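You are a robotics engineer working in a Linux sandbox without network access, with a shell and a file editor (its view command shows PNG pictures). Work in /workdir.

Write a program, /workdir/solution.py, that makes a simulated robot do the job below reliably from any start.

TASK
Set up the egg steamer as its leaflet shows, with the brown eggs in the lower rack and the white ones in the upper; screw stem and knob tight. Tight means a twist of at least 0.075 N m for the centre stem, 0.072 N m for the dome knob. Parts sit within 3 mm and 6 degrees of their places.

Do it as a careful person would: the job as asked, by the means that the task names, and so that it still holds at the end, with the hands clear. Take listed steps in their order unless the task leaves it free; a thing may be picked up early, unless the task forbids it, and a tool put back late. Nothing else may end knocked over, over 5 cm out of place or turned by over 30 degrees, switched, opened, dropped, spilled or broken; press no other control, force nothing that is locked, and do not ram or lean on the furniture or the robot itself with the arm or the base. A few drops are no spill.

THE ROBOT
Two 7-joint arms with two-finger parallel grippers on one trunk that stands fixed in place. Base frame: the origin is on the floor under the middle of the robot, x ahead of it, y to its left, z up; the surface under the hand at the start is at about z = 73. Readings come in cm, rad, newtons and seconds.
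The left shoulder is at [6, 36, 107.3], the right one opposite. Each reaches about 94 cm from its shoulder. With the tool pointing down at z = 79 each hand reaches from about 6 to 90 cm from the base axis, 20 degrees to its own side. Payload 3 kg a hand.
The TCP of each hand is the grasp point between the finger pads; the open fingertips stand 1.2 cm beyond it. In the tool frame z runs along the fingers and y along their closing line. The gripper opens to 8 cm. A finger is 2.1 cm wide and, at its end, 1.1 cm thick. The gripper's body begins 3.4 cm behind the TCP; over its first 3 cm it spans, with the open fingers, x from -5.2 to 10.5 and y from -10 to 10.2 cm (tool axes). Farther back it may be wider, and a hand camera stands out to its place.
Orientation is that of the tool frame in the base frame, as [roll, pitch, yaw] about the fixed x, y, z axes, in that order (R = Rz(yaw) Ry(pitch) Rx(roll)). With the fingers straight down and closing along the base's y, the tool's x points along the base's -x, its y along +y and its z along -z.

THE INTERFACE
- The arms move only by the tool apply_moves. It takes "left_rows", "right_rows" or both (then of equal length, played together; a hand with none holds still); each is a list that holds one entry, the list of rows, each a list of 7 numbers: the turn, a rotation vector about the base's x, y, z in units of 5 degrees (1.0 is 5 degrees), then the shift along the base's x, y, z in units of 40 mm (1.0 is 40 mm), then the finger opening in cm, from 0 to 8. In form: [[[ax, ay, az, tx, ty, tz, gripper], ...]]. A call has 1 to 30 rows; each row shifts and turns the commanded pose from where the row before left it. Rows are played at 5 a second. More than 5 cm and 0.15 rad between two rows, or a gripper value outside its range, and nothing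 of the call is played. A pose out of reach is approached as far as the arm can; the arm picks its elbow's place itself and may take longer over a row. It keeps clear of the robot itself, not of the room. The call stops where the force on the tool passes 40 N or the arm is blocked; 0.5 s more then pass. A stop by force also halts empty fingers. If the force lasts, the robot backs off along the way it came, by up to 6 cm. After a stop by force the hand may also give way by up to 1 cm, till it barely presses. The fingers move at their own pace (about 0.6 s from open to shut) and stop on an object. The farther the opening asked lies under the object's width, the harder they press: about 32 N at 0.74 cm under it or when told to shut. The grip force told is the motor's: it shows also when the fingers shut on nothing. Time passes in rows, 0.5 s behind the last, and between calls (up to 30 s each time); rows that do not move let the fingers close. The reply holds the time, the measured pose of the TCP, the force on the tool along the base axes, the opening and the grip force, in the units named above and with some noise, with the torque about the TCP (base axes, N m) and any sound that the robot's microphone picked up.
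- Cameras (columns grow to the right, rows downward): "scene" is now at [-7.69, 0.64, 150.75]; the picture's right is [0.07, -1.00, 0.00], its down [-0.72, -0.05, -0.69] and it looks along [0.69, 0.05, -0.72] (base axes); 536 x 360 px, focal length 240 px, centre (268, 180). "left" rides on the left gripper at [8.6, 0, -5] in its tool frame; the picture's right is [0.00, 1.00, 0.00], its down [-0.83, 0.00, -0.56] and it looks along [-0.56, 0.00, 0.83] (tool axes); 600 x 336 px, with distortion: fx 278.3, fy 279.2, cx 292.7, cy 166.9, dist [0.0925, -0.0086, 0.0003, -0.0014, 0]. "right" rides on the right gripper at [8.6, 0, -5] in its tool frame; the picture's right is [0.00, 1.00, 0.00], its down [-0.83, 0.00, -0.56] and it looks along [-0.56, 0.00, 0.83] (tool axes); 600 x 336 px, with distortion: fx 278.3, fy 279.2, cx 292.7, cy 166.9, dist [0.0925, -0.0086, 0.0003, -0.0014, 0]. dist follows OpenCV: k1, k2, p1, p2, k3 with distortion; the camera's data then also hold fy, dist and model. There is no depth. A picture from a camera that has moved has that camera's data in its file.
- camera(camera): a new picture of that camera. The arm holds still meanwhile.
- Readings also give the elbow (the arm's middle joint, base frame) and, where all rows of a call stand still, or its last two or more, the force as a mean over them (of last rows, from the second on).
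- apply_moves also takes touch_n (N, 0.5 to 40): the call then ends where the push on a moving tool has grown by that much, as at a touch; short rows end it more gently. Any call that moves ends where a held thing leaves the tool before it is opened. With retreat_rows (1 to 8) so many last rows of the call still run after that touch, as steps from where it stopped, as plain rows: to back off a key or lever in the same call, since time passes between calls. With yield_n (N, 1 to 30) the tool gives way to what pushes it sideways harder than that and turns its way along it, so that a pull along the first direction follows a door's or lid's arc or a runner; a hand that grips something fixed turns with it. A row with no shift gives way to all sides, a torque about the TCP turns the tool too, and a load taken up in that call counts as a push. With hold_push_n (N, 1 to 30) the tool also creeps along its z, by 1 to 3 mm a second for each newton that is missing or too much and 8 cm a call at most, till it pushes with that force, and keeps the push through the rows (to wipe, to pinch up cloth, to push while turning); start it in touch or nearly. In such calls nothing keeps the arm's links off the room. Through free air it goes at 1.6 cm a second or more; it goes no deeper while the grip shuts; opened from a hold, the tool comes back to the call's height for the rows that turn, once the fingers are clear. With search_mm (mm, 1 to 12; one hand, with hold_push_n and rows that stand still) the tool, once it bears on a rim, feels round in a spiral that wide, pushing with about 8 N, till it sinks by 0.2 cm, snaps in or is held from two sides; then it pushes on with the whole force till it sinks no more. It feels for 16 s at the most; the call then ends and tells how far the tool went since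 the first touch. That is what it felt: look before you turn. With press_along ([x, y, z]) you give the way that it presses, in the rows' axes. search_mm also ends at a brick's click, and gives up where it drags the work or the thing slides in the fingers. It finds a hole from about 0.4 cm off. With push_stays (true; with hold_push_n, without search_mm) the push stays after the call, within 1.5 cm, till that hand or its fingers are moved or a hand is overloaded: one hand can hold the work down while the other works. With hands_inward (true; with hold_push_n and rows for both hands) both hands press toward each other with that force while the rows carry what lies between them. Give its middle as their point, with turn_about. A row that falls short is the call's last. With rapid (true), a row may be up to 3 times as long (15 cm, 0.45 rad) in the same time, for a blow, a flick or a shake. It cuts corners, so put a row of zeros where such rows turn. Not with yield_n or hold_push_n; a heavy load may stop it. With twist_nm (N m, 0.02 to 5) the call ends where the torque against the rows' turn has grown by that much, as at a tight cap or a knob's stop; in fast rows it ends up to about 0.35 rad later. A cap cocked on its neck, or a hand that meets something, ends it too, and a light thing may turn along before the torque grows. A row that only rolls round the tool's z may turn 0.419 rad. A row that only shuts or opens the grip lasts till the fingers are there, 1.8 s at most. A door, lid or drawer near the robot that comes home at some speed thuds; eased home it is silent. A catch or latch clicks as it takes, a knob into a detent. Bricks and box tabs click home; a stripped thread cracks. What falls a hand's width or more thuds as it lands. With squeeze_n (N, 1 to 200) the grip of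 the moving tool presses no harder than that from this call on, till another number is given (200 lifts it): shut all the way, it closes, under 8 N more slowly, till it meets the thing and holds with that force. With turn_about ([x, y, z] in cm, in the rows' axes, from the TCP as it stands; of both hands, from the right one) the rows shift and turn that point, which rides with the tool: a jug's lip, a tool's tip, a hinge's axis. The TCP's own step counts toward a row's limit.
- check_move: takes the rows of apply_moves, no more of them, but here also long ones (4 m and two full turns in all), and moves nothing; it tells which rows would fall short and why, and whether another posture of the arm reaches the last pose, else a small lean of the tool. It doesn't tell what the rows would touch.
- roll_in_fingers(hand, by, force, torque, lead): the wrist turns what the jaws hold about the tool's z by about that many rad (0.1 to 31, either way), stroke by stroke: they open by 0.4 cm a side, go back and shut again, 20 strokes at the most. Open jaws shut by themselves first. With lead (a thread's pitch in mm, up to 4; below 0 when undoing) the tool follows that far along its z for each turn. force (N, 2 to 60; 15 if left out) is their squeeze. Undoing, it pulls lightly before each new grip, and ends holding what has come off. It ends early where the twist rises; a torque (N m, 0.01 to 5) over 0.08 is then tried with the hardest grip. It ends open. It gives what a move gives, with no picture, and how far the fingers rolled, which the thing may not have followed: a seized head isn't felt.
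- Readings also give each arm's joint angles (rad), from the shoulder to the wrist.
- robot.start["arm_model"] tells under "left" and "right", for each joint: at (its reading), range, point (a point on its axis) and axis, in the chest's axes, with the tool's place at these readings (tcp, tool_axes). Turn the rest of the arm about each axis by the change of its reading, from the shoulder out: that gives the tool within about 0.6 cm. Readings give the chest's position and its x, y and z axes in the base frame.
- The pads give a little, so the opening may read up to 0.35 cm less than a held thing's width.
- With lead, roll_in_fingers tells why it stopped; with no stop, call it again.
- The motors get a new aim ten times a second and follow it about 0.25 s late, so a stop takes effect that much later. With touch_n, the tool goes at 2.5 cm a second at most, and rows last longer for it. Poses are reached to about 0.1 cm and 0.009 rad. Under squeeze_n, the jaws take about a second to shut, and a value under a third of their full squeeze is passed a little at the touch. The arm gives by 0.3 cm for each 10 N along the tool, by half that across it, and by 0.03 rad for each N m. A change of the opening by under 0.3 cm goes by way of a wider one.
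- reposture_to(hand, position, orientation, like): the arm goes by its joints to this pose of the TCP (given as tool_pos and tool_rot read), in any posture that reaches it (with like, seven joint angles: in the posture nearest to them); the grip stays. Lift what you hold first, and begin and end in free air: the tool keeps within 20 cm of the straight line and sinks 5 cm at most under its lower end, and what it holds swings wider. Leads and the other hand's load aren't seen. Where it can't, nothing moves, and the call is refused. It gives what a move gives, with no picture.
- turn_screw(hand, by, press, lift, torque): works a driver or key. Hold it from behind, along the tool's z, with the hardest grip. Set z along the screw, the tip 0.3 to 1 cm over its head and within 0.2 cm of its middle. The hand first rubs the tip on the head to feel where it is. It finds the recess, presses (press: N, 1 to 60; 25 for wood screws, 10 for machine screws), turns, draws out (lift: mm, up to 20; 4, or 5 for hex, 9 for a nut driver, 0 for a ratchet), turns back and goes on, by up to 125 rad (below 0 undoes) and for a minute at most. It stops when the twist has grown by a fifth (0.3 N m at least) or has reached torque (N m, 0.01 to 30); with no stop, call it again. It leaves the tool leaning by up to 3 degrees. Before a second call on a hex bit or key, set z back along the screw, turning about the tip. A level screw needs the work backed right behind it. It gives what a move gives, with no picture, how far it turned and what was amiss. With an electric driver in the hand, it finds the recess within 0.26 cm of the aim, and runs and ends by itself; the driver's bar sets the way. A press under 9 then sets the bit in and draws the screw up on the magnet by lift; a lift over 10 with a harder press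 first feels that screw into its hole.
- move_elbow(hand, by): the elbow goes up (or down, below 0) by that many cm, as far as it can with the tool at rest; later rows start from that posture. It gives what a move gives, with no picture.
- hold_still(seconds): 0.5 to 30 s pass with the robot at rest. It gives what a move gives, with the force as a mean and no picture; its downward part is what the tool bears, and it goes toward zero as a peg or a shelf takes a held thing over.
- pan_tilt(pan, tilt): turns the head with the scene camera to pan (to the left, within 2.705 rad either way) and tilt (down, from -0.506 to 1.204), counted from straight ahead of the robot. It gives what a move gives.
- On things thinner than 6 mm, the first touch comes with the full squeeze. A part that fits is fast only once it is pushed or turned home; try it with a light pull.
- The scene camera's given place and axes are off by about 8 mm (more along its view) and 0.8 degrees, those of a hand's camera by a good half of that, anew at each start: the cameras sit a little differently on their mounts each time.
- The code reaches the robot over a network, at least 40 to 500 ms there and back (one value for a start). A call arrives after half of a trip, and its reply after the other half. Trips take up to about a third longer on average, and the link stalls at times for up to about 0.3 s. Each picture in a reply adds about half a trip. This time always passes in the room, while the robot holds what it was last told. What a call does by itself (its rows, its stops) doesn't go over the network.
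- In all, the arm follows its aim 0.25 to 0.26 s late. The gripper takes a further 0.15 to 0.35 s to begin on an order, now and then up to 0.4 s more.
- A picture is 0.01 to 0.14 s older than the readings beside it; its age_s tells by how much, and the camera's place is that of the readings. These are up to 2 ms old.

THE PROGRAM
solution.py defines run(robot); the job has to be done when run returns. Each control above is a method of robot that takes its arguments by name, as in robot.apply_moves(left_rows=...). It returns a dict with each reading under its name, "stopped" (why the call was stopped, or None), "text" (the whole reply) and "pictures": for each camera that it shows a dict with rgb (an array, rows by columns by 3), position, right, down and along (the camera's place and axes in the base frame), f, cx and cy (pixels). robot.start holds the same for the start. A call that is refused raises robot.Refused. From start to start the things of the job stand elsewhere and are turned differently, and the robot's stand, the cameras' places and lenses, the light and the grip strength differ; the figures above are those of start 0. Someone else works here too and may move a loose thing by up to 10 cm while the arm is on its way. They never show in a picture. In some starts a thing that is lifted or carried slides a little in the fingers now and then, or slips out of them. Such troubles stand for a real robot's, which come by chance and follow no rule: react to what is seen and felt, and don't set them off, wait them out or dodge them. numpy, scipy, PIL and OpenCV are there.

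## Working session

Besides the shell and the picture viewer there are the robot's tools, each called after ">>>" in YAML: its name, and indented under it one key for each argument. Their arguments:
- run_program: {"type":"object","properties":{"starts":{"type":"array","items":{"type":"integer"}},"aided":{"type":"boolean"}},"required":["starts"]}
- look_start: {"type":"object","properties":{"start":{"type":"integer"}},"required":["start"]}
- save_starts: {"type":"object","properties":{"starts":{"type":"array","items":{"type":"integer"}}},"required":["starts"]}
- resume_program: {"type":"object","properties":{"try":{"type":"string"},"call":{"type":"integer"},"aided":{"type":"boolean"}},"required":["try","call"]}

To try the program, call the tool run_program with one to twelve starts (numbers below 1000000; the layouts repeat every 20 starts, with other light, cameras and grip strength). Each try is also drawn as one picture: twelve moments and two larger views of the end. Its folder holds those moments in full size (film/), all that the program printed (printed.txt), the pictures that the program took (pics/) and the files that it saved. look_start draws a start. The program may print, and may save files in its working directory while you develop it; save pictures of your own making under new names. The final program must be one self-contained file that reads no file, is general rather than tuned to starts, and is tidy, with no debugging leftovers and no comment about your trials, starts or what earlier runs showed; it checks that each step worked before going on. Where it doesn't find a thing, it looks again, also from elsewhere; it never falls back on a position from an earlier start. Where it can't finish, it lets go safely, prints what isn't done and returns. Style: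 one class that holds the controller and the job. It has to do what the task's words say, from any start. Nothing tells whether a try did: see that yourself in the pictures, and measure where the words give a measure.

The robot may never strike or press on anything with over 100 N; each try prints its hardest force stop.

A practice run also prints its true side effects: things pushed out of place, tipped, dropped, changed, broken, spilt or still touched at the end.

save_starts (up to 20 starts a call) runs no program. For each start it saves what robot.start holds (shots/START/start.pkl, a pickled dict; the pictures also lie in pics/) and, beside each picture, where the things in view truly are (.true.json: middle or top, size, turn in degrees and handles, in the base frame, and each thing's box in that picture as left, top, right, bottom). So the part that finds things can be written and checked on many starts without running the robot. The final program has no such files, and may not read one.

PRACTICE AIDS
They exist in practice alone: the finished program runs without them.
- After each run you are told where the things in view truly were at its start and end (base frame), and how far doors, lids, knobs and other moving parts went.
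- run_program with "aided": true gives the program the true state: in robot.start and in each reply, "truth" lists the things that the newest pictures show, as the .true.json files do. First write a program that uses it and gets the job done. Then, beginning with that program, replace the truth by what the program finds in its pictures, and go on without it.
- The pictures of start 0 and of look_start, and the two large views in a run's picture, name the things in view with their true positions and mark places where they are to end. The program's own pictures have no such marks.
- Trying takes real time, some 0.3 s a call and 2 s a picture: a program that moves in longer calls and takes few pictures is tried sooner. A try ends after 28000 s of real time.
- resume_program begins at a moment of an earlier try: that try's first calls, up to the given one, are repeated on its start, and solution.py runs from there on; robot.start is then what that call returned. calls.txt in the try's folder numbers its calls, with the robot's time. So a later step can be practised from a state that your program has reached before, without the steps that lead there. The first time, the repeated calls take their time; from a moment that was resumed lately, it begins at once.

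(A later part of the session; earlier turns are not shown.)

```bash
cd /workdir; ls; ls runs | tail -5; cat runs/020_start5/printed.txt | head -120
```

```text
dev
pics
runs
shots
solution.py
src
start0
019_start2
019_start4
019_start7
019_start9
020_start5
=== survey done at call 18 t 14.9 cpu 19 q [0.4, 0.0, 0.1, 2.4, -0.1, 0.7, 0.9] [0.0, -0.1, 0.2, 2.5, 0.1, 0.6, -0.3]
{'left': array([-0.01947841, -0.3645349 ,  0.77965855,  0.00675764,  0.00739092,
       -0.00587698]), 'right': array([ 0.18183574,  0.24108351,  0.61369858, -0.00338897, -0.00321549,
       -0.0020615 ])} 74.22596701300702 [('rack', [55.65, -28.19, 74.22]), ('rack', [72.4, -28.18, 74.23]), ('base', [68.99, 4.54, 74.23]), ('riser', [72.57, 36.03, 74.23]), ('dome', [55.39, 35.98, 74.23]), ('brown', [67.5, -8.82, 74.63]), ('brown', [74.51, -8.82, 74.63]), ('brown', [60.52, -8.83, 74.63]), ('brown', [53.52, -8.85, 74.63]), ('white', [53.53, -15.63, 74.63]), ('white', [60.52, -15.63, 74.63]), ('white', [67.53, -15.63, 74.63]), ('white', [74.53, -15.62, 74.63]), ('stem', [69.98, 19.54, 74.53]), ('knob', [58.99, 19.51, 74.23])]
[20 v13 t36] there stem d [0.04, -0.02, 0.11] tilt 0.0 yaw 0 sh 0.84/110 err[0.0, 0.0, 0.2] T(tilt 0 yaw 0 foot 74.5) | base err[-0.0, 0.0, 0.1] T(tilt 0 yaw 0 foot 74.5) 
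[29 v15 t50] load stem d [0.04, 0.01, -0.05] tilt 0.9 yaw -0 sh 0.83/163 err[-0.0, 0.1, 0.1] T(tilt 0 yaw 0 foot 80.5) | base [69.03, 4.51, 74.23] 0.76
[33 v15 t56] lower 5.15 False h 5.11 p [69.05, 4.36, 92.49] yaw -30 F [0.2, 0.7, -0.3] Mz -0.02 w 1.3 20.8
[34 v15 t57] lower 4.7 True h 5.00 p [69.0, 4.45, 92.38] yaw -30 F [-1.7, 2.4, -0.4] Mz 0.02 w 1.3 21.4
[37 v15 t62] lower 4.765 True h 5.07 p [68.99, 4.32, 92.44] yaw 60 F [-1.9, 1.2, 1.1] Mz -0.03 w 1.32 11.0
[38 v15 t66] first 0.0 0 h 5.13 p [69.02, 4.26, 92.5] yaw -180 F [-2.6, -0.9, -0.8] Mz 0.0 w 1.29 10.5
[39 v15 t68] pull 5.128 0 h 5.13 p [69.02, 4.25, 92.5] yaw -180 F [-2.7, -0.2, 0.5] Mz -0.02 w 1.29 10.4
[46 v15 t78] grip 0.0 0  p [69.01, 4.63, 92.41] yaw 60 F [-3.8, 3.3, 1.4] Mz -0.02 w 1.28 10.5
[47 v15 t82] stroke 0.0 False  p [68.95, 4.35, 92.52] yaw -180 F [-2.2, -1.3, 0.8] Mz -0.04 w 1.28 10.6
[53 v15 t92] grip 1.0 0  p [68.98, 4.57, 92.34] yaw 61 F [-3.4, 2.2, 1.1] Mz -0.04 w 1.28 12.5
[54 v15 t96] stroke 1.0 False  p [69.04, 4.45, 92.42] yaw -180 F [-3.4, -1.3, 3.6] Mz 0.01 w 1.27 12.5
[60 v15 t106] grip 2.0 0  p [68.94, 4.64, 92.17] yaw 61 F [-3.8, 2.3, 1.0] Mz -0.02 w 1.35 12.9
[61 v15 t110] stroke 2.0 False  p [68.84, 4.48, 92.2] yaw -179 F [-2.6, -0.8, 1.2] Mz -0.06 w 1.35 11.9
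[66 v15 t118] grip 3.0 0  p [69.0, 4.6, 92.19] yaw 62 F [-3.1, 2.7, 1.0] Mz -0.03 w 1.34 12.3
[67 v15 t122] stroke 3.0 False  p [68.95, 4.48, 92.18] yaw -178 F [-2.3, 1.4, 0.0] Mz 0.01 w 1.33 12.1
[73 v15 t130] grip 4.0 0  p [68.95, 4.53, 92.16] yaw 2 F [-0.2, 0.4, 0.8] Mz -0.02 w 1.31 12.2
[74 v15 t133] stroke 4.0 False  p [68.85, 4.57, 92.22] yaw 122 F [-3.9, 2.6, 0.7] Mz 0.06 w 1.31 12.3
   ! 76 apply_moves ['left hand out of reach, approached as far as the arm can: row 2 (row 2: joint 7 at its end (1 is at the shoulder); short by 0.0 cm and 0.175 rad)']
[80 v15 t141] grip 5.0 0  p [69.04, 4.48, 92.12] yaw 92 F [-2.4, 1.0, 0.0] Mz 0.0 w 1.3 12.4
   ! 81 apply_moves ['left hand out of reach, approached as far as the arm can: row 1 (row 1: joint 7 at its end (1 is at the shoulder); short by 0.1 cm and 0.349 rad)']
[81 v15 t142] stroke 5.0 False  p [69.03, 4.48, 92.12] yaw 92 F [-2.5, 1.4, 0.5] Mz 0.0 w 1.3 12.5
   ! 83 apply_moves ['left hand out of reach, approached as far as the arm can: row 1 (row 1: joint 7 at its end (1 is at the shoulder); short by 0.0 cm and 0.349 rad)']
[87 v15 t150] grip 6.0 0  p [68.97, 4.53, 92.06] yaw 92 F [-2.7, 0.5, 0.1] Mz 0.0 w 1.34 12.4
   ! 88 apply_moves ['left hand out of reach, approached as far as the arm can: row 1 (row 1: joint 7 at its end (1 is at the shoulder); short by 0.1 cm and 0.349 rad)']
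[88 v15 t150] stroke 6.0 False  p [68.91, 4.54, 92.07] yaw 91 F [-3.0, 0.3, -0.1] Mz 0.01 w 1.35 12.7
   ! 90 apply_moves ['left hand out of reach, approached as far as the arm can: row 1 (row 1: joint 7 at its end (1 is at the shoulder); short by 0.0 cm and 0.349 rad)']
[94 v15 t159] grip 7.0 0  p [68.89, 4.48, 91.89] yaw 92 F [-4.0, 1.2, 1.0] Mz -0.02 w 1.31 12.3
   ! 95 apply_moves ['left hand out of reach, approached as far as the arm can: row 1 (row 1: joint 7 at its end (1 is at the shoulder); short by 0.1 cm and 0.349 rad)']
[95 v15 t160] stroke 7.0 False  p [68.89, 4.48, 91.89] yaw 92 F [-3.1, 1.0, 1.2] Mz -0.04 w 1.31 12.6
   ! 97 apply_moves ['left hand out of reach, approached as far as the arm can: row 1 (row 1: joint 7 at its end (1 is at the shoulder); short by 0.1 cm and 0.349 rad)']
[99 v15 t165] grip 8.0 0  p [68.97, 4.49, 91.87] yaw 92 F [-3.2, 0.6, 0.7] Mz -0.01 w 1.29 12.8
   ! 100 apply_moves ['left hand out of reach, approached as far as the arm can: row 1 (row 1: joint 7 at its end (1 is at the shoulder); short by 0.0 cm and 0.349 rad)']
[100 v15 t166] stroke 8.0 False  p [68.97, 4.49, 91.87] yaw 92 F [-3.1, 0.0, 0.4] Mz 0.03 w 1.29 12.2
   ! 102 apply_moves ['left hand out of reach, approached as far as the arm can: row 1 (row 1: joint 7 at its end (1 is at the shoulder); short by 0.0 cm and 0.349 rad)']
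[106 v15 t174] grip 9.0 0  p [68.9, 4.5, 91.78] yaw 91 F [-2.5, -0.5, -0.3] Mz 0.04 w 1.3 12.1
   ! 107 apply_moves ['left hand out of reach, approached as far as the arm can: row 1 (row 1: joint 7 at its end (1 is at the shoulder); short by 0.0 cm and 0.349 rad)']
[107 v15 t174] stroke 9.0 False  p [68.89, 4.5, 91.78] yaw 91 F [-3.9, -1.1, 0.0] Mz -0.02 w 1.3 12.3
   ! 109 apply_moves ['left hand out of reach, approached as far as the arm can: row 1 (row 1: joint 7 at its end (1 is at the shoulder); short by 0.0 cm and 0.349 rad)']
[113 v15 t183] grip 10.0 0  p [68.91, 4.51, 91.69] yaw 91 F [-4.0, 1.2, 0.1] Mz 0.01 w 1.33 12.1
   ! 114 apply_moves ['left hand out of reach, approached as far as the arm can: row 1 (row 1: joint 7 at its end (1 is at the shoulder); short by 0.0 cm and 0.349 rad)']
[114 v15 t184] stroke 10.0 False  p [68.92, 4.51, 91.69] yaw 91 F [-3.3, -0.5, 0.7] Mz -0.01 w 1.33 12.2
   ! 116 apply_moves ['left hand out of reach, approached as far as the arm can: row 1 (row 1: joint 7 at its end (1 is at the shoulder); short by 0.0 cm and 0.349 rad)']
[120 v15 t191] grip 11.0 0  p [68.97, 4.49, 91.61] yaw 92 F [-3.2, 0.0, 0.9] Mz 0.0 w 1.33 12.9
   ! 121 apply_moves ['left hand out of reach, approached as far as the arm can: row 1 (row 1: joint 7 at its end (1 is at the shoulder); short by 0.0 cm and 0.349 rad)']
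[121 v15 t191] stroke 11.0 False  p [68.97, 4.48, 91.61] yaw 91 F [-3.0, 0.8, 0.0] Mz 0.01 w 1.33 12.8
   ! 123 apply_moves ['left hand out of reach, approached as far as the arm can: row 1 (row 1: joint 7 at its end (1 is at the shoulder); short by 0.1 cm and 0.349 rad)']
[127 v15 t200] grip 12.0 0  p [68.87, 4.32, 91.58] yaw 91 F [-3.3, -1.2, -0.3] Mz 0.02 w 1.33 12.3
   ! 128 apply_moves ['left hand out of reach, approached as far as the arm can: row 1 (row 1: joint 7 at its end (1 is at the shoulder); short by 0.0 cm and 0.349 rad)']
[128 v15 t201] stroke 12.0 False  p [68.87, 4.32, 91.58] yaw 91 F [-3.8, -1.2, 0.3] Mz 0.03 w 1.33 12.5
   ! 130 apply_moves ['left hand out of reach, approached as far as the arm can: row 1 (row 1: joint 7 at its end (1 is at the shoulder); short by 0.0 cm and 0.349 rad)']
[134 v15 t209] grip 13.0 0  p [68.92, 4.51, 91.58] yaw 92 F [-3.5, -0.6, 1.8] Mz 0.0 w 1.34 12.3
   ! 135 apply_moves ['left hand out of reach, approached as far as the arm can: row 1 (row 1: joint 7 at its end (1 is at the shoulder); short by 0.1 cm and 0.349 rad)']
[135 v15 t210] stroke 13.0 False  p [68.91, 4.5, 91.58] yaw 92 F [-3.4, -0.3, 1.7] Mz 0.0 w 1.32 12.1
[139 v15 t214] twist 0.0 0  p [68.91, 4.51, 91.57] yaw 92 F [-3.8, -0.7, 1.6] Mz 0.01 w 1.32 12.5
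   ! 141 apply_moves ['left hand out of reach, approached as far as the arm can: row 1 (row 1: joint 7 at its end (1 is at the shoulder); short by 0.0 cm and 0.349 rad)']
[145 v15 t221] zero -0.012 0  p [69.0, 4.52, 91.57] yaw 92 F [0.0, -0.4, 0.3] Mz 0.0 w 2.31 0.0
[150 v15 t227] closed -0.02 0  p [68.92, 4.49, 91.59] yaw 92 F [-2.6, 1.1, 0.4] Mz -0.01 w 1.31 20.9
[155 v15 t238] slow 0.01 False  p [68.69, 4.92, 91.62] yaw 91 F [2.7, -3.8, 2.1] Mz 0.05 w 1.31 20.8
[160 v15 t249] slow -0.01 False  p [68.2, 5.26, 91.78] yaw 90 F [3.8, -4.5, 7.8] Mz 0.03 w 1.31 21.1
[165 v15 t261] slow 0.015 False  p [67.99, 5.84, 91.85] yaw 89 F [5.0, -6.0, 11.1] Mz 0.0 w 1.31 20.6
[170 v15 t272] slow 0.005 False  p [67.28, 6.48, 92.06] yaw 88 F [5.8, -4.8, 14.9] Mz 0.05 w 1.32 21.3
[175 v15 t283] slow 0.002 False  p [66.39, 7.08, 92.23] yaw 86 F [5.8, -4.6, 19.9] Mz 0.02 w 1.32 20.5
[180 v15 t295] slow -0.025 False  p [65.23, 7.55, 92.36] yaw 83 F [5.1, -4.9, 21.8] Mz -0.03 w 1.32 20.6
[185 v15 t307] slow -0.008 False  p [64.65, 8.06, 92.37] yaw 81 F [5.1, -5.3, 22.9] Mz -0.07 w 1.3 21.7
[190 v15 t318] slow 0.038 False  p [63.94, 8.65, 92.45] yaw 78 F [6.5, -0.5, 23.8] Mz 0.03 w 1.3 20.5
[195 v15 t330] slow 0.042 False  p [62.74, 8.8, 92.51] yaw 73 F [5.1, -2.5, 25.8] Mz 0.04 w 1.3 21.3
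[200 v15 t341] slow 0.02 False  p [62.04, 8.85, 92.5] yaw 68 F [3.4, -1.7, 23.2] Mz 0.0 w 1.3 21.1
[205 v15 t352] slow -0.008 False  p [61.69, 8.9, 92.48] yaw 65 F [2.3, -1.5, 18.1] Mz 0.01 w 1.29 20.8
[210 v15 t364] slow -0.003 False  p [61.5, 8.97, 92.48] yaw 61 F [2.0, -1.3, 12.7] Mz -0.05 w 1.31 21.1
   ! 212 apply_moves ['left hand out of reach, approached as far as the arm can: row 2 (row 2: joint 7 at its end (1 is at the shoulder); short by 0.5 cm and 0.0 rad)']
   ! 213 apply_moves ['left hand out of reach, approached as far as the arm can: row 1 (row 1: joint 7 at its end (1 is at the shoulder); short by 1.2 cm and 0.0 rad)']
Traceback (most recent call last):
  File "solution.py", line 1165, in run
    j.fit_stem(); j.orient_base(); j.mark('stem')
    ~~~~~~~~~~^^
  File "solution.py", line 1000, in fit_stem
    self.let_go()
    ~~~~~~~~~~~^^
  File "solution.py", line 920, in let_go
    self.move(grip.hand, backed_off(self.pose(grip.hand), 5), step=1.5, still=2)
    ~~~~~~~~~^^^^^^^^^^^^^^^^^^^^^^^^^^^^^^^^^^^^^^^^^^^^^^^^^^^^^^^^^^^^^^^^^^^
  File "solution.py", line 635, in move
    raise RuntimeError(f'the {hand} hand does not reach {np.round(poses[-1][0])}')
RuntimeError: the left hand does not reach [59.  8. 97.]
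```

```bash
cd /workdir; wc -l src/*; cat src/a_head.py
```

```text
  290 src/a_head.py
  298 src/b_vision.py
  128 src/c_motion.py
  404 src/d_job.py
 1120 total
"""Assemble the egg steamer: stem, rack, brown eggs, riser, rack, white eggs, dome, knob.

Every part is described by a few solids of revolution. The same solids serve to find and
measure the parts in pictures (by their outlines) and to keep the hands clear of them.
Lengths are in cm, angles in degrees unless a name or a comment says otherwise.
"""
from functools import lru_cache
from types import SimpleNamespace as Record

import cv2
import numpy as np
from scipy.spatial.transform import Rotation

# An outline is an edge in one of these tones, with the part on the stronger side.
YELLOW, BROWN, LIGHT, DARK, WHITE, ANY = range(6)
REVERSED = np.array([0, 0.4, 0, 0, 0.3, 1])  # how much an edge of the opposite sense counts

TABLE_HEIGHT = 73.0
WORK_CENTRE, WORK_HALF = (64.0, 0.0), (25.0, 54.0)  # the part of the table that the hands can work on
EGG_RADIUS, EGG_HALF, EGG_TAPER = 2.1, 2.8, 0.085
NEST_RADIUS = 4.28
NESTS = [NEST_RADIUS * np.array([x, y]) / np.sqrt(2) for x, y in ((1, 1), (1, -1), (-1, 1), (-1, -1))]

# Tubes of each part above its foot: inner and outer radius, bottom, top, tone (None: no outline), centre.
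TUBES = {
    'base': [(0, 7.5, 0.3, 3.6, None), (6.15, 7.5, 3.6, 4.95, None), (7.25, 7.6, 5.0, 5.65, ANY),
             (0, 1.0, 3.6, 4.55, ANY), (0, 0.3, 4.55, 5.6, None)],
    'stem': [(0, 0.67, 0, 13.25, ANY), (0, 0.27, 13.25, 16.05, ANY)],
    'holder': [(0.8, 3.2, 0, 2.8, None)],
    'rack': [(6.17, 6.58, 0.16, 0.42, YELLOW), (0.7, 2.07, 0.2, 0.42, YELLOW), (0.7, 1.19, 0.25, 6.36, YELLOW)]
            + [(1.66, 2.25, 0.14, 0.42, YELLOW, nest) for nest in NESTS],
    'cup': [(1.7, 2.35, 0, 1.8, None)],
    'riser': [(7.25, 7.47, 6.1, 7.1, YELLOW)],
    'dome': [(0.35, 1.37, 7.1, 8.33, YELLOW)],
    'knob': [(0, 1.56, 0.05, 1.72, DARK)],
}
# Clear walls: in the way of the hands, but not of the view.
GLASS = {'riser': [(6.85, 7.15, 0, 6.5)], 'dome': [(0, 7.15, 0, 6.0), (0, 5.8, 6.0, 7.1)]}
# Circles drawn on a face: radius, height, the face's normal and the way to the weaker side (both r, z), tone.
LINES = {
    'base': [(7.5, 1.05, (1, 0), (0, -1), YELLOW), (7.5, 1.5, (1, 0), (0, 1), YELLOW),
             (5.6, 3.6, (0, 1), (1, 0), ANY), (6.17, 4.98, (0, 1), (-1, 0), LIGHT),
             (7.15, 5.0, (0, 1), (1, 0), LIGHT)],
    'rack': [(0.7, 6.36, (0, 1), (-1, 0), YELLOW)],
    'dome': [(0.35, 8.3, (0, 1), (-1, 0), YELLOW)],
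}
EGG_TONES = {'brown': BROWN, 'white': WHITE}
# Colour in the middle of a part: height, then least and most yellowness, brownness and lightness.
COLOURS = {'brown': (3.0, (-0.05, 0.27, 0.15), (0.35, 0.8, 1.3)),
           'white': (3.0, (-0.12, -0.17, 0.42), (0.15, 0.22, 1.5)),
           'knob': (0.8, (-0.3, -0.35, 0.0), (0.15, 0.2, 0.45))}
# What belongs to the steamer: how many, footprint radius, height of the foot over the board where it waits.
STOCK = {'base': (1, 7.6, 0.0), 'riser': (1, 7.4, 0.0), 'rack': (2, 6.6, 0.0), 'dome': (1, 7.1, 0.0),
         'brown': (4, 2.1, 0.4), 'white': (4, 2.1, 0.4), 'stem': (1, 2.5, 0.3), 'knob': (1, 1.6, 0.0)}

# How each part is held: height of the grip over its foot, the tool's lean, how far the fingers stay back,
# their opening, the part's width, the squeeze (N) and how far it is first lifted.
GRIPS = {kind: Record(**dict(zip(('height', 'lean', 'back', 'opening', 'width', 'squeeze', 'lift'), values)))
         for kind, values in {'stem': (13.1, 0, 0.0, 3.5, 1.28, 25, 3.5),
                              'rack': (5.7, 50, 0.3, 4.5, 2.28, 25, 1.5),
                              'brown': (2.95, 22, 0.3, 5.0, 4.2, 10, 2.5),
                              'white': (2.95, 22, 0.3, 5.0, 4.2, 10, 2.5),
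                              'riser': (5.6, 27, 0.0, 2.6, 0.6, 200, 3.0),
                              'dome': (8.35, 0, 0.0, 4.6, 2.75, 25, 1.5),
                              'knob': (1.55, 0, 0.0, 5.0, 3.1, 20, 1.5)}.items()}
RISER_RADIUS = 7.15

# Heights of the parts' feet over the base's foot in the finished steamer.
STEM_SEAT, LEDGE, UPPER_SEAT, KNOB_SEAT = 4.6, 5.0, 11.4, 19.7
STUD_TOP, STEM_SHOULDER, STEM_TOP = 5.6, 18.1, 20.7
EGG_SINK = 1.1  # how far an egg's tip hangs under its rack

# The hand without its fingers, as boxes in the tool frame: lowest and highest corner.
HAND_BOXES = np.array([
    [[-3.2, -10.3, -10.0], [3.2, 10.3, -3.45]],
    [[-5.2, -2.1, -9.5], [-3.2, 2.1, -4.7]],
    [[-4.8, -4.8, -26.0], [4.8, 4.8, -10.0]],
    [[3.2, -1.2, -10.5], [8.0, 1.2, -6.5]],
    [[7.3, -1.7, -7.5], [10.5, 1.7, -3.9]]])
# Slices of a finger: from z, to z, thickness.
FINGER = ((0.2, 1.2, 1.6), (-0.8, 0.2, 2.0), (-1.8, -0.8, 2.45), (-3.5, -1.8, 2.9))
FINGER_HALF_WIDTH = 1.05

UP = np.array([0.0, 0.0, 1.0])
SIDE = {'left': 1, 'right': -1}
OTHER = {'left': 'right', 'right': 'left'}


def unit(v):
    return v / np.maximum(np.linalg.norm(v, axis=-1, keepdims=True), 1e-9)


def turn(vector):
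    """Rotation matrix of a rotation vector (rad)."""
    return Rotation.from_rotvec(vector).as_matrix()


def turn_of(matrix):
    """Rotation vector (rad) of a rotation matrix."""
    return Rotation.from_matrix(matrix).as_rotvec()


def about_z(degrees):
    return turn(np.radians(degrees) * UP)


def heading(degrees):
    return about_z(degrees)[:, 0]


def tool_axes(yaw, lean=0.0):
    """Fingers down, then swung forward by lean toward the heading yaw; the camera trails low."""
    return about_z(yaw) @ turn([0, -np.radians(lean), 0]) @ np.diag([-1.0, 1.0, -1.0])


def yaw_of(rot):
    """Heading of a tool or a part, within the span that a wrist can turn through."""
    return (np.degrees(np.arctan2(-rot[0, 1], rot[1, 1])) + 235) % 360 - 235


def tilt_of(rot):
    return np.degrees(np.arccos(np.clip(rot[2, 2], -1, 1)))


def wrap(degrees, period=360):
    return (degrees + period / 2) % period - period / 2


def righting(axis):
    """The least rotation that makes an axis point up."""
    return turn(unit(np.cross(axis, UP)) * np.arccos(np.clip(axis[2], -1, 1)))


def backed_off(pose, distance):
    return pose[0] - distance * pose[1][:, 2], pose[1]


def level_distance(one, other):
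    return np.hypot(*(one - other)[:2])


def apart_from(parts, *these):
    return [part for part in parts if not any(part is this for this in these)]


def poses_between(start, end, step, swing):
    """Poses (place, axes) up to end, at most step cm and swing rad apart."""
    yaws = yaw_of(start[1]), yaw_of(end[1])
    first, last = about_z(-yaws[0]) @ start[1], about_z(-yaws[1]) @ end[1]
    tip = turn_of(last @ first.T)
    angle = np.linalg.norm(tip + np.radians(yaws[1] - yaws[0]) * UP)
    count = int(np.ceil(max(np.linalg.norm(end[0] - start[0]) / step, angle / swing, 1)))
    return [(start[0] + t * (end[0] - start[0]), about_z(yaws[0] + t * (yaws[1] - yaws[0])) @ turn(t * tip) @ first)
            for t in np.arange(1, count + 1) / count]


def new_part(kind, pos, yaw=0.0):
    return Record(kind=kind, pos=np.array(pos, float), rot=about_z(yaw), placed=False)


def outline(part, eye, focal):
    """Points of a part's outline as seen from eye: places, tangents, outward directions and tones."""
    eye = (eye - part.pos) @ part.rot
    spacing = max(4.0 * np.linalg.norm(eye - 3 * UP) / focal, 0.1)
    pieces = []

    def add(points, tangents, outward, tone):
        pieces.append((points, np.broadcast_to(tangents, points.shape), np.broadcast_to(outward, points.shape),
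                       np.full(len(points), tone)))

    def spokes(radius):
        angles = np.linspace(0, 2 * np.pi, int(np.clip(2 * np.pi * radius / spacing, 14, 140)), endpoint=False)
        return np.stack([np.cos(angles), np.sin(angles), 0 * angles], axis=1)

    if part.kind in EGG_TONES:
        radii = np.array([EGG_RADIUS, EGG_RADIUS, EGG_HALF])
        seen_from = (eye - EGG_HALF * UP) / radii
        far = seen_from @ seen_from
        first = unit(np.cross(seen_from, [0.01, 0.02, 1.0]))
        plane = np.array([first, unit(np.cross(seen_from, first)), unit(seen_from)])
        ring = spokes(1.5 * EGG_HALF) @ plane
        sphere = seen_from / far + np.sqrt(max(1 - 1 / far, 0)) * ring
        shell = sphere * radii * (1 + EGG_TAPER * sphere[:, 2:] * [1, 1, 0])
        add(shell + EGG_HALF * UP, np.roll(shell, 1, axis=0) - np.roll(shell, -1, axis=0), sphere / radii,
            EGG_TONES[part.kind])
    for inner, outer, bottom, top, tone, *at in TUBES.get(part.kind, []):
        if tone is None:
            continue
        centre = np.append(at[0] if at else (0.0, 0.0), 0.0)
        rel = eye - centre
        for radius, side in ((outer, 1), (inner, -1))[:2 if inner > 1 else 1]:
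            out = spokes(radius)
            wall_seen = side * (out @ rel - radius) > 0
            for z, face in ((top, 1), (bottom, -1)):
                edge = out[wall_seen != (face * (rel[2] - z) > 0)]
                add(centre + radius * edge + z * UP, np.cross(UP, edge), side * edge + face * UP, tone)
        distance = np.hypot(*rel[:2])
        heights = np.arange(bottom + spacing / 2, top - spacing / 4, spacing)
        if distance > outer and len(heights):
            for way in (1, -1):
                out = heading(np.degrees(np.arctan2(rel[1], rel[0]) + way * np.arccos(outer / distance)))
                add(centre + outer * out + heights[:, None] * UP, UP, out, tone)
    for radius, z, normal, weaker, tone in LINES.get(part.kind, []):
        out = spokes(radius)
        points = radius * out + z * UP
        facing = np.sum(unit(eye - points) * (normal[0] * out + normal[1] * UP), axis=1) > 0.15
        out = out[facing]
        add(points[facing], np.cross(UP, out), weaker[0] * out + weaker[1] * UP, tone)
    points, tangents, outward, tones = (np.concatenate(column) for column in zip(*pieces))
    return points @ part.rot.T + part.pos, unit(tangents) @ part.rot.T, unit(outward) @ part.rot.T, tones


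@lru_cache(None)
def tube_table(kind):
    """Inner and outer radius, bottom, top, x and y of a part's tubes."""
    return np.array([[*tube[:4], *(tube[5] if len(tube) > 5 else (0, 0))] for tube in TUBES[kind]]).T


@lru_cache(None)
def bounding_ball(kind):
    """Height of the middle and radius of a ball round a part."""
    middle = surface(kind)[:, 2].max() / 2
    return middle, np.linalg.norm(surface(kind) - middle * UP, axis=1).max() + 0.1


def hidden_by_parts(points, eye, parts):
    """Which points have one of the parts between them and eye."""
    hidden = np.zeros(len(points), bool)
    for part in parts:
        middle, radius = bounding_ball(part.kind)
        to_middle = part.pos + middle * part.rot[:, 2] - eye
        ends = points - eye
        t = np.clip(ends @ to_middle / np.sum(ends ** 2, axis=1), 0, 1)
        near = np.flatnonzero(~hidden & (np.sum((t[:, None] * ends - to_middle) ** 2, axis=1) < radius ** 2))
        if not len(near):
            continue
        start, way = (points[near] - part.pos) @ part.rot, -ends[near] @ part.rot
        if part.kind in EGG_TONES:
            radii = np.array([EGG_RADIUS, EGG_RADIUS, EGG_HALF])
            start, way = (start - EGG_HALF * UP) / radii, way / radii
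            closest = start + np.clip(-np.sum(start * way, axis=1) / np.sum(way ** 2, axis=1), 0, 1)[:, None] * way
            closest[:, :2] /= 1 + EGG_TAPER * closest[:, 2:].clip(-1, 1)
            hidden[near] = np.sum(closest ** 2, axis=1) < 1
            continue
        inner, outer, bottom, top, x, y = tube_table(part.kind)
        x, y = start[:, :1] - x, start[:, 1:2] - y
        square, cross = np.sum(way[:, :2] ** 2, axis=1, keepdims=True) + 1e-9, x * way[:, :1] + y * way[:, 1:2]
        low, high = (((z - start[:, 2:]) / (way[:, 2:] + 1e-9)).clip(0, 1) for z in (bottom, top))
        nearest = np.clip(-cross / square, np.minimum(low, high), np.maximum(low, high))
        first, last, least = (x * x + y * y + t * (2 * cross + t * square) for t in (low, high, nearest))
        hidden[near] = np.any((low != high) & (least < outer ** 2) & (np.maximum(first, last) > inner ** 2), axis=1)
    return hidden


def hidden_by_boxes(points, eye, boxes):
    """Which points have one of the boxes between them and eye (all in one frame)."""
    enter, leave = 0.0, 1.0
    for k in range(3):
        low, high = ((side[:, k] - eye[k]) / (points[:, k:k + 1] - eye[k] + 1e-9) for side in boxes.transpose(1, 0, 2))
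        enter, leave = np.maximum(enter, np.minimum(low, high)), np.minimum(leave, np.maximum(low, high))
    return (leave > enter).any(axis=1)


def finger_boxes(opening):
    boxes = [[[-FINGER_HALF_WIDTH, opening / 2, low], [FINGER_HALF_WIDTH, opening / 2 + thick, high]]
             for low, high, thick in FINGER]
    return np.concatenate([boxes, np.sort(np.multiply(boxes, [1, -1, 1]), axis=1)])


@lru_cache(None)
def surface(kind):
    """Points all over a part, in its own frame."""
    if kind in EGG_TONES:
        circles = [(EGG_RADIUS * np.sin(a) * (1 + EGG_TAPER * np.cos(a)), EGG_HALF * (1 + np.cos(a)), 0, 0)
                   for a in np.linspace(0, np.pi, 13)]
    else:
        circles = [(outer, z, *(rest[1] if len(rest) > 1 else (0, 0)))
                   for _, outer, bottom, top, *rest in TUBES[kind] + GLASS.get(kind, [])
                   for z in np.linspace(bottom, top, 2 + int((top - bottom) / min(outer, 0.9)))]
    return np.array([[x + radius * np.cos(a), y + radius * np.sin(a), z] for radius, z, x, y in circles
                     for a in np.linspace(0, 2 * np.pi, 8 + int(8 * radius), endpoint=False)])


def gap_to_boxes(points, pose, boxes):
    """Least distance from points to boxes that are given in the frame of pose; below 0 inside."""
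    local = ((points - pose[0]) @ pose[1])[:, None]
    beyond = np.maximum(boxes[:, 0] - local, local - boxes[:, 1])
    return np.min(np.linalg.norm(beyond.clip(0), axis=-1) + beyond.max(axis=-1).clip(None, 0), initial=99.0)
```

```bash
cd /workdir; cat src/b_vision.py
```

```text
class SteamerJob:
    """The controller and the job."""

    def __init__(self, robot):
        self.robot = robot
        self.readings = dict(robot.start)
        self.openings = {hand: float(np.clip(robot.start[f'{hand}_width'], 0, 8)) for hand in SIDE}
        self.postures = {hand: list(robot.start[f'{hand}_joint angles']) for hand in SIDE}
        self.mounts = {hand: np.zeros(6) for hand in SIDE}
        self.parts = []
        self.base = None
        self.grip = None
        self.floor = TABLE_HEIGHT + 1.0

    # ------------------------------------------------------------------ pictures

    def make_view(self, camera, picture, hands):
        """A picture with its tones and its camera; hands lists each hand's place, axes and opening."""
        rgb = picture['rgb'].astype(np.float32)
        pixels = rgb[::4, ::4].reshape(-1, 3)
        pixels = pixels[(pixels.min(axis=1) > 20) & (pixels.max(axis=1) < 245)]
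        grey = np.median(pixels / pixels.mean(axis=1, keepdims=True), axis=0)
        red, green, blue = cv2.split(cv2.GaussianBlur(rgb / (255 * grey).astype(np.float32), (0, 0), 0.6))
        light = (red + green + blue) / 3
        axes = np.array([picture['right'], picture['down'], picture['along']], float).T
        return Record(camera=camera, hands=hands, maps={}, place=np.array(picture['position'], float),
                      axes=Rotation.from_matrix(axes).as_matrix(), size=np.array(light.shape[::-1]),
                      focal=np.array([picture['f'], picture.get('fy', picture['f'])], float),
                      centre=np.array([picture['cx'], picture['cy']], float),
                      lens=np.array(picture.get('dist', np.zeros(5)), float),
                      tones=[1.5 * green - blue - 0.5 * red, red - 0.5 * (green + blue), light, -light, light, light])

    def eye(self, view):
        """Place and axes of a view's camera, with the error of its mount taken out."""
        mount = self.mounts[view.camera]
        return view.place + view.axes @ mount[:3], view.axes @ turn(mount[3:])

    def project(self, view, points):
        """Pixels of points; those outside the lens's field land far off the picture."""
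        place, axes = self.eye(view)
        x, y, depth = axes.T @ np.reshape(points - place, (-1, 3)).T
        x, y = (np.clip(side / np.maximum(depth, 1e-3), -2, 2) for side in (x, y))
        k1, k2, p1, p2, k3 = view.lens
        square = x * x + y * y
        gain = 1 + square * (k1 + square * (k2 + square * k3))
        gain += 2 * (p1 * y + p2 * x)
        bent = np.array([x * gain + p2 * square, y * gain + p1 * square])
        return np.reshape(bent.T * view.focal + view.centre, (*np.shape(points)[:-1], 2))

    def in_picture(self, view, pixels, margin=3):
        column, row = pixels[..., 0], pixels[..., 1]
        return (column > margin) & (row > margin) & (column < view.size[0] - 1 - margin) \
            & (row < view.size[1] - 1 - margin)

    def hidden_by_hands(self, view, points):
        eye = self.eye(view)[0]
        hidden = np.zeros(len(points), bool)
        for hand, (place, axes, opening) in view.hands.items():
            boxes = np.concatenate([finger_boxes(opening), HAND_BOXES[:2 if hand == view.camera else None]])
            hidden |= hidden_by_boxes((points - place) @ axes, (eye - place) @ axes, boxes)
        return hidden

    def visible_outline(self, view, part, others):
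        """The outline points that a view can see: places, pixels, outward normals in the picture, tones."""
        eye = self.eye(view)[0]
        points, tangents, outward, tones = outline(part, eye, view.focal[0])
        normals = unit(np.cross(tangents, eye - points))
        normals *= np.sign(np.sum(normals * outward, axis=1, keepdims=True))
        pixels = self.project(view, points)
        seen = self.in_picture(view, pixels)
        beside = (points + 0.07 * normals + 0.2 * unit(eye - points))[seen]
        seen[seen] = ~(hidden_by_parts(beside, eye, others) | self.hidden_by_hands(view, beside))
        points, pixels = points[seen], pixels[seen]
        along = unit(self.project(view, points + 0.01 * tangents[seen]) - pixels)
        across = along[:, ::-1] * [1, -1]
        away = self.project(view, points + 0.01 * normals[seen]) - pixels
        return points, pixels, across * np.sign(np.sum(across * away, axis=1, keepdims=True)), tones[seen]

    def find_edges(self, view, pixels, normals, tones, reach):
        """For each outline point the offset (px) of the best edge along its normal, and its strength."""
        steps = np.arange(-reach - 1, reach + 1.01, 0.5)
        profiles = np.zeros((len(pixels), len(steps)), np.float32)
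        for tone in np.unique(tones):
            rows = tones == tone
            for slide in (-1.2, 0, 1.2):
                spots = (pixels[rows] + slide * normals[rows, ::-1] * [1, -1])[:, None] \
                    + steps[:, None] * normals[rows, None]
                profiles[rows] += cv2.remap(view.tones[tone], spots.astype(np.float32), None, cv2.INTER_CUBIC,
                                            borderMode=cv2.BORDER_REPLICATE) / 3
        fall = profiles[:, :-2] - profiles[:, 2:]
        fall = np.maximum(fall, -fall * REVERSED[tones, None])
        before, middle, after = fall[:, :-2], fall[:, 1:-1], fall[:, 2:]
        offsets = steps[2:-2]
        merit = np.sqrt(np.clip(middle, 0, 0.15)) * np.exp(-(offsets / reach) ** 2) \
            * ((middle >= before) & (middle > after) & (middle > 0.01))
        at = np.arange(len(pixels)), merit.argmax(axis=1)
        nudge = 0.25 * (before[at] - after[at]) / np.minimum(before[at] - 2 * middle[at] + after[at], -1e-6)
        return offsets[at[1]] + nudge.clip(-0.5, 0.5), middle[at] * (merit[at] > 0)

    def fit(self, views, groups, others=(), reaches=(5, 3.5, 2.5, 2, 2), calibrate=False):
        """Move groups of parts till their outlines lie on the edges in the views.

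        Each group is a list of parts that move as one, with the spread (three shifts in cm, three turns
        in degrees, base axes) that is likely for it. With calibrate the cameras' mounts are fitted too.
        Each part is left with how many of its outline points were in sight and what share met an edge.
        """
        everything = [part for parts, _ in groups for part in parts]
        everything += apart_from(others, *everything)
        cameras = sorted({view.camera for view in views}) if calibrate else []
        spread = np.concatenate([spread for _, spread in groups] + [[0.5] * 3 + [0.6] * 3] * len(cameras))
        spread = spread * np.tile([1, 1, 1] + [np.radians(1)] * 3, len(spread) // 6)
        moved = np.concatenate([np.zeros(6 * len(groups))] + [self.mounts[camera] for camera in cameras])
        for reach in reaches:
            rows, gaps, weights, owners = [np.zeros((0, len(spread)))], [[]], [[]], []
            pivots = [parts[0].pos + 3 * parts[0].rot[:, 2] for parts, _ in groups]
            for view in views:
                place, axes = self.eye(view)
                for index, (parts, _) in enumerate(groups):
                    for part in parts:
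                        if part.kind in ('cup', 'holder'):
                            continue
                        points, pixels, normals, tones = self.visible_outline(view, part, everything)
                        if not len(points):
                            continue
                        gap, strength = self.find_edges(view, pixels, normals, tones, reach)
                        pull = np.stack([np.sum((self.project(view, points + 0.01 * axis) - pixels) * normals, axis=1)
                                         for axis in np.eye(3)], axis=1) / 0.01
                        row = np.zeros((len(points), len(spread)))
                        row[:, 6 * index:6 * index + 6] = np.hstack([pull, np.cross(points - pivots[index], pull)])
                        if calibrate:
                            at = 6 * (len(groups) + cameras.index(view.camera))
                            row[:, at:at + 6] = -np.hstack([pull @ axes, np.cross(points - place, pull) @ axes])
                        rows.append(row)
                        gaps.append(gap)
                        weights.append(np.minimum(strength / 0.05, 1))
                        owners += [id(part)] * len(points)
            rows, gaps, weights, owners = *map(np.concatenate, (rows, gaps, weights)), np.array(owners)
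            step, stiffness = np.zeros(len(spread)), 1 / np.maximum(spread, 1e-5) ** 2
            for width in np.geomspace(reach, max(0.2 * reach, 0.45), 6):
                weighted = rows.T * (weights / (1 + ((gaps - rows @ step) / width) ** 2) ** 2)
                step = np.linalg.solve(weighted @ rows + np.diag(stiffness), weighted @ gaps - stiffness * moved)
            moved += step
            met = (weights > 0) & (np.abs(gaps - rows @ step) < 0.9)
            for (parts, _), pivot, change in zip(groups, pivots, step.reshape(-1, 6)):
                for part in parts:
                    part.pos = pivot + change[:3] + turn(change[3:]) @ (part.pos - pivot)
                    part.rot = turn(change[3:]) @ part.rot
                    mine = owners == id(part)
                    part.sighted, part.share = int(np.sum(mine)), np.sum(met & mine) / max(np.sum(mine), 1)
            for camera, mount in zip(cameras, moved[6 * len(groups):].reshape(-1, 6)):
                self.mounts[camera] = mount.copy()

    def edge_maps(self, view, tone):
        """For each of 16 directions, how well an edge of that tone falls off toward it near each pixel."""
        cache = view.maps
        if tone not in cache:
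            slope_x, slope_y = (-cv2.Sobel(view.tones[tone], cv2.CV_32F, *order, scale=1 / 8)
                                for order in ((1, 0), (0, 1)))
            size = np.hypot(slope_x, slope_y) + 1e-6
            strength = np.clip((size - 0.006) / (0.015 if tone >= LIGHT else 0.025), 0, 1)
            maps = []
            for angle in np.arange(16) * np.pi / 8:
                agree = (slope_x * float(np.cos(angle)) + slope_y * float(np.sin(angle))) / size
                agree = np.clip(((np.abs(agree) if tone == ANY else agree) - 0.8) / 0.16, 0, 1)
                maps.append(cv2.GaussianBlur(strength * agree, (0, 0), 0.8))
            cache[tone] = (255 * np.array(maps)).astype(np.uint8)
        return cache[tone]

    def match_map(self, views, sample, centre, half, step):
        """How well a part like sample matches the views at each spot of a grid round centre."""
        tile = 24
        counts = [int(np.ceil(2 * side / step / tile)) for side in half]
        xs, ys = (middle + step * (np.arange(count * tile) - count * tile / 2) for middle, count in zip(centre, counts))
        total, sighted = np.zeros((2, len(xs), len(ys)))
        for view, i, j in ((v, i, j) for v in views for i in range(counts[0]) for j in range(counts[1])):
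            cell = np.s_[i * tile:(i + 1) * tile, j * tile:(j + 1) * tile]
            spots = np.stack(np.meshgrid(xs[cell[0]], ys[cell[1]], sample.pos[2], indexing='ij'), axis=-1)
            spots = spots.reshape(-1, 1, 3)
            shown = self.in_picture(view, self.project(view, spots[:, 0] + 2 * UP), -20)
            if not shown.any():
                continue
            part = Record(kind=sample.kind, rot=sample.rot, pos=spots[shown, 0].mean(axis=0))
            wide = Record(**{**vars(view), 'hands': {}, 'size': view.size + 600, 'centre': view.centre + 300})
            points, _, normals, tones = self.visible_outline(wide, part, [part])
            if len(points) < 8:
                continue
            chosen = np.linspace(0, len(points) - 1, min(len(points), 90)).astype(int)
            points, normals, tones = points[chosen], normals[chosen], tones[chosen]
            pixels = self.project(view, points - part.pos + spots)
            inside = self.in_picture(view, pixels, 1)
            column, row = np.moveaxis(np.rint(pixels).astype(int) * inside[..., None], -1, 0)
            way = np.rint(np.arctan2(normals[:, 1], normals[:, 0]) * 8 / np.pi).astype(int) % 16
            match = np.zeros(inside.shape)
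            for tone in np.unique(tones):
                mine = tones == tone
                match[:, mine] = self.edge_maps(view, tone)[way[mine], row[:, mine], column[:, mine]] / 255
            inside &= ~self.hand_mask(view)[row, column]
            total[cell] += (match * inside).mean(axis=1).reshape(tile, tile)
            sighted[cell] += inside.mean(axis=1).reshape(tile, tile)
        return xs, ys, total / (np.maximum(sighted, 0.6) + 0.1)

    def hand_mask(self, view):
        """The pixels that a hand's own fingers cover."""
        if not hasattr(view, 'mask'):
            mask = np.zeros(view.size[::-1], np.uint8)
            if view.camera in view.hands:
                place, axes, opening = view.hands[view.camera]
                for box in finger_boxes(opening):
                    corners = np.stack(np.meshgrid(*box.T), axis=-1).reshape(-1, 3)
                    pixels = self.project(view, place + corners @ axes.T)
                    cv2.fillConvexPoly(mask, cv2.convexHull(pixels.astype(np.int32)), 1)
            view.mask = mask > 0
        return view.mask

    def colour_fits(self, views, part):
        if part.kind not in COLOURS:
            return True
        height, least, most = COLOURS[part.kind]
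        middle, samples = part.pos + height * part.rot[:, 2], []
        for view in views:
            pixel = self.project(view, middle)
            if self.in_picture(view, pixel, 5) and not self.hidden_by_hands(view, middle[None])[0]:
                column, row = np.rint(pixel).astype(int)
                yellow, brown, light = (np.percentile(tone[row - 4:row + 5, column - 4:column + 5], 35)
                                        for tone in view.tones[:3])
                samples.append([yellow / (light + 0.02), brown / (light + 0.02), light])
        return np.sum(np.all((np.reshape(samples, (-1, 3)) > least) & (np.reshape(samples, (-1, 3)) < most), axis=1)) \
            > 0.45 * len(samples)

    def search(self, views, kind, known, count=1, centre=WORK_CENTRE, half=WORK_HALF, height=None, least=0.25):
        """The best matches for an upright part that stands clear of the known ones, best first."""
        _, radius, rise = STOCK[kind]
        height = self.floor + rise if height is None else height
        xs, ys, match = self.match_map(views, new_part(kind, [0, 0, height]), centre, half, 0.3)

        def rule_out(place, distance):
            match[np.hypot(xs[:, None] - place[0], ys - place[1]) < distance] = 0

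        for other in known:
            if other.kind in STOCK:
                rule_out(other.pos, STOCK[other.kind][1] + radius - 1.5)
        found = []
        while len(found) < count and match.max() > least:
            i, j = np.unravel_index(match.argmax(), match.shape)
            part = new_part(kind, [xs[i], ys[j], height])
            part.match = match[i, j]
            rule_out(part.pos, 1.5)
            if self.colour_fits(views, part):
                found.append(part)
                rule_out(part.pos, 2 * radius - 1.0)
                if kind == 'rack':
                    self.find_rack_yaw(views, part)
        return found

    def find_rack_yaw(self, views, rack):
        trials = [new_part('rack', rack.pos, yaw) for yaw in range(-45, 45, 15)]
        for trial in trials:
            self.fit(views[:2], [([trial], (0.3, 0.3, 0.3, 0.1, 0.1, 8))], reaches=(3, 2))
        best = max(trials, key=lambda trial: trial.share * trial.sighted)
        rack.rot = about_z(yaw_of(best.rot))

    def calibrate(self, views):
        """Find the error of one camera's mount from the large parts that it sees, and return those."""
        marks, centre = [], np.add(WORK_CENTRE, (0, 20 * SIDE[views[0].camera]))
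        for kind in ('base', 'riser', 'rack'):
            marks += self.search(views[:1], kind, marks, STOCK[kind][0], centre, (21, 32), least=0.42)
        groups = [([mark], (1, 1, 1, 0.01, 0.01, 5 * (mark.kind == 'rack'))) for mark in marks]
        for count in range(1, len(views) + 1 if marks else 0):
            self.fit(views[:count], groups, reaches=(6, 4, 2.5), calibrate=True)
        return [mark for mark in marks if mark.share > 0.55]

    def identify(self, views, kind, known, count, centre, half, height=None):
        """Up to count parts of a kind, chosen among the best matches by how well their outlines fit."""
        found = self.search(views[::2] if len(views) > 4 else views, kind, known, count + 3, centre, half, height)
        for part in found:
            self.fit(views, [([part], (0.4, 0.4, 0.1, 0.01, 0.01, 4 * (kind == 'rack')))], known, reaches=(4, 2.5, 2))
        found = [part for part in found if part.share > 0.55 and part.sighted > 20]
        return sorted(found, key=lambda part: -part.share - part.match)[:count]

    def read_base_yaw(self, views):
        """The base's heading from the lettering on its wall, which marks its front; None if it isn't seen."""
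        out = np.array([heading(angle) for angle in range(360)])
        ink, weight = np.zeros((2, 360))
        for view in views:
            eye = self.eye(view)[0]
            wall = self.base.pos + 7.5 * out[:, None] + np.multiply.outer([2.2, 2.5, 3.1, 3.35, 3.6, 4.2, 4.4], UP)
            pixels = self.project(view, wall)
            light = cv2.remap(view.tones[LIGHT], pixels.astype(np.float32), None, cv2.INTER_LINEAR)
            lifted = wall[:, 0] + 0.3 * out
            seen = self.in_picture(view, pixels).all(axis=1) & ~hidden_by_parts(lifted, eye, self.parts) \
                & ~self.hidden_by_hands(view, lifted)
            facing = seen * np.clip(np.sum(unit(eye - lifted) * out, axis=1) - 0.3, 0, None)
            ink += facing * (1 - light[:, 2:5].mean(axis=1) / (light[:, [0, 1, 5, 6]].mean(axis=1) + 0.01))
            weight += facing
        ink = (weight > 0.1) * (np.clip(ink / (weight + 1e-6), 0, 0.14) - 0.06)
        lettered = sum(np.roll(ink, shift) for shift in range(-29, 31))
        return wrap(lettered.argmax() - 181.0) if lettered.max() > 1.5 else None
```

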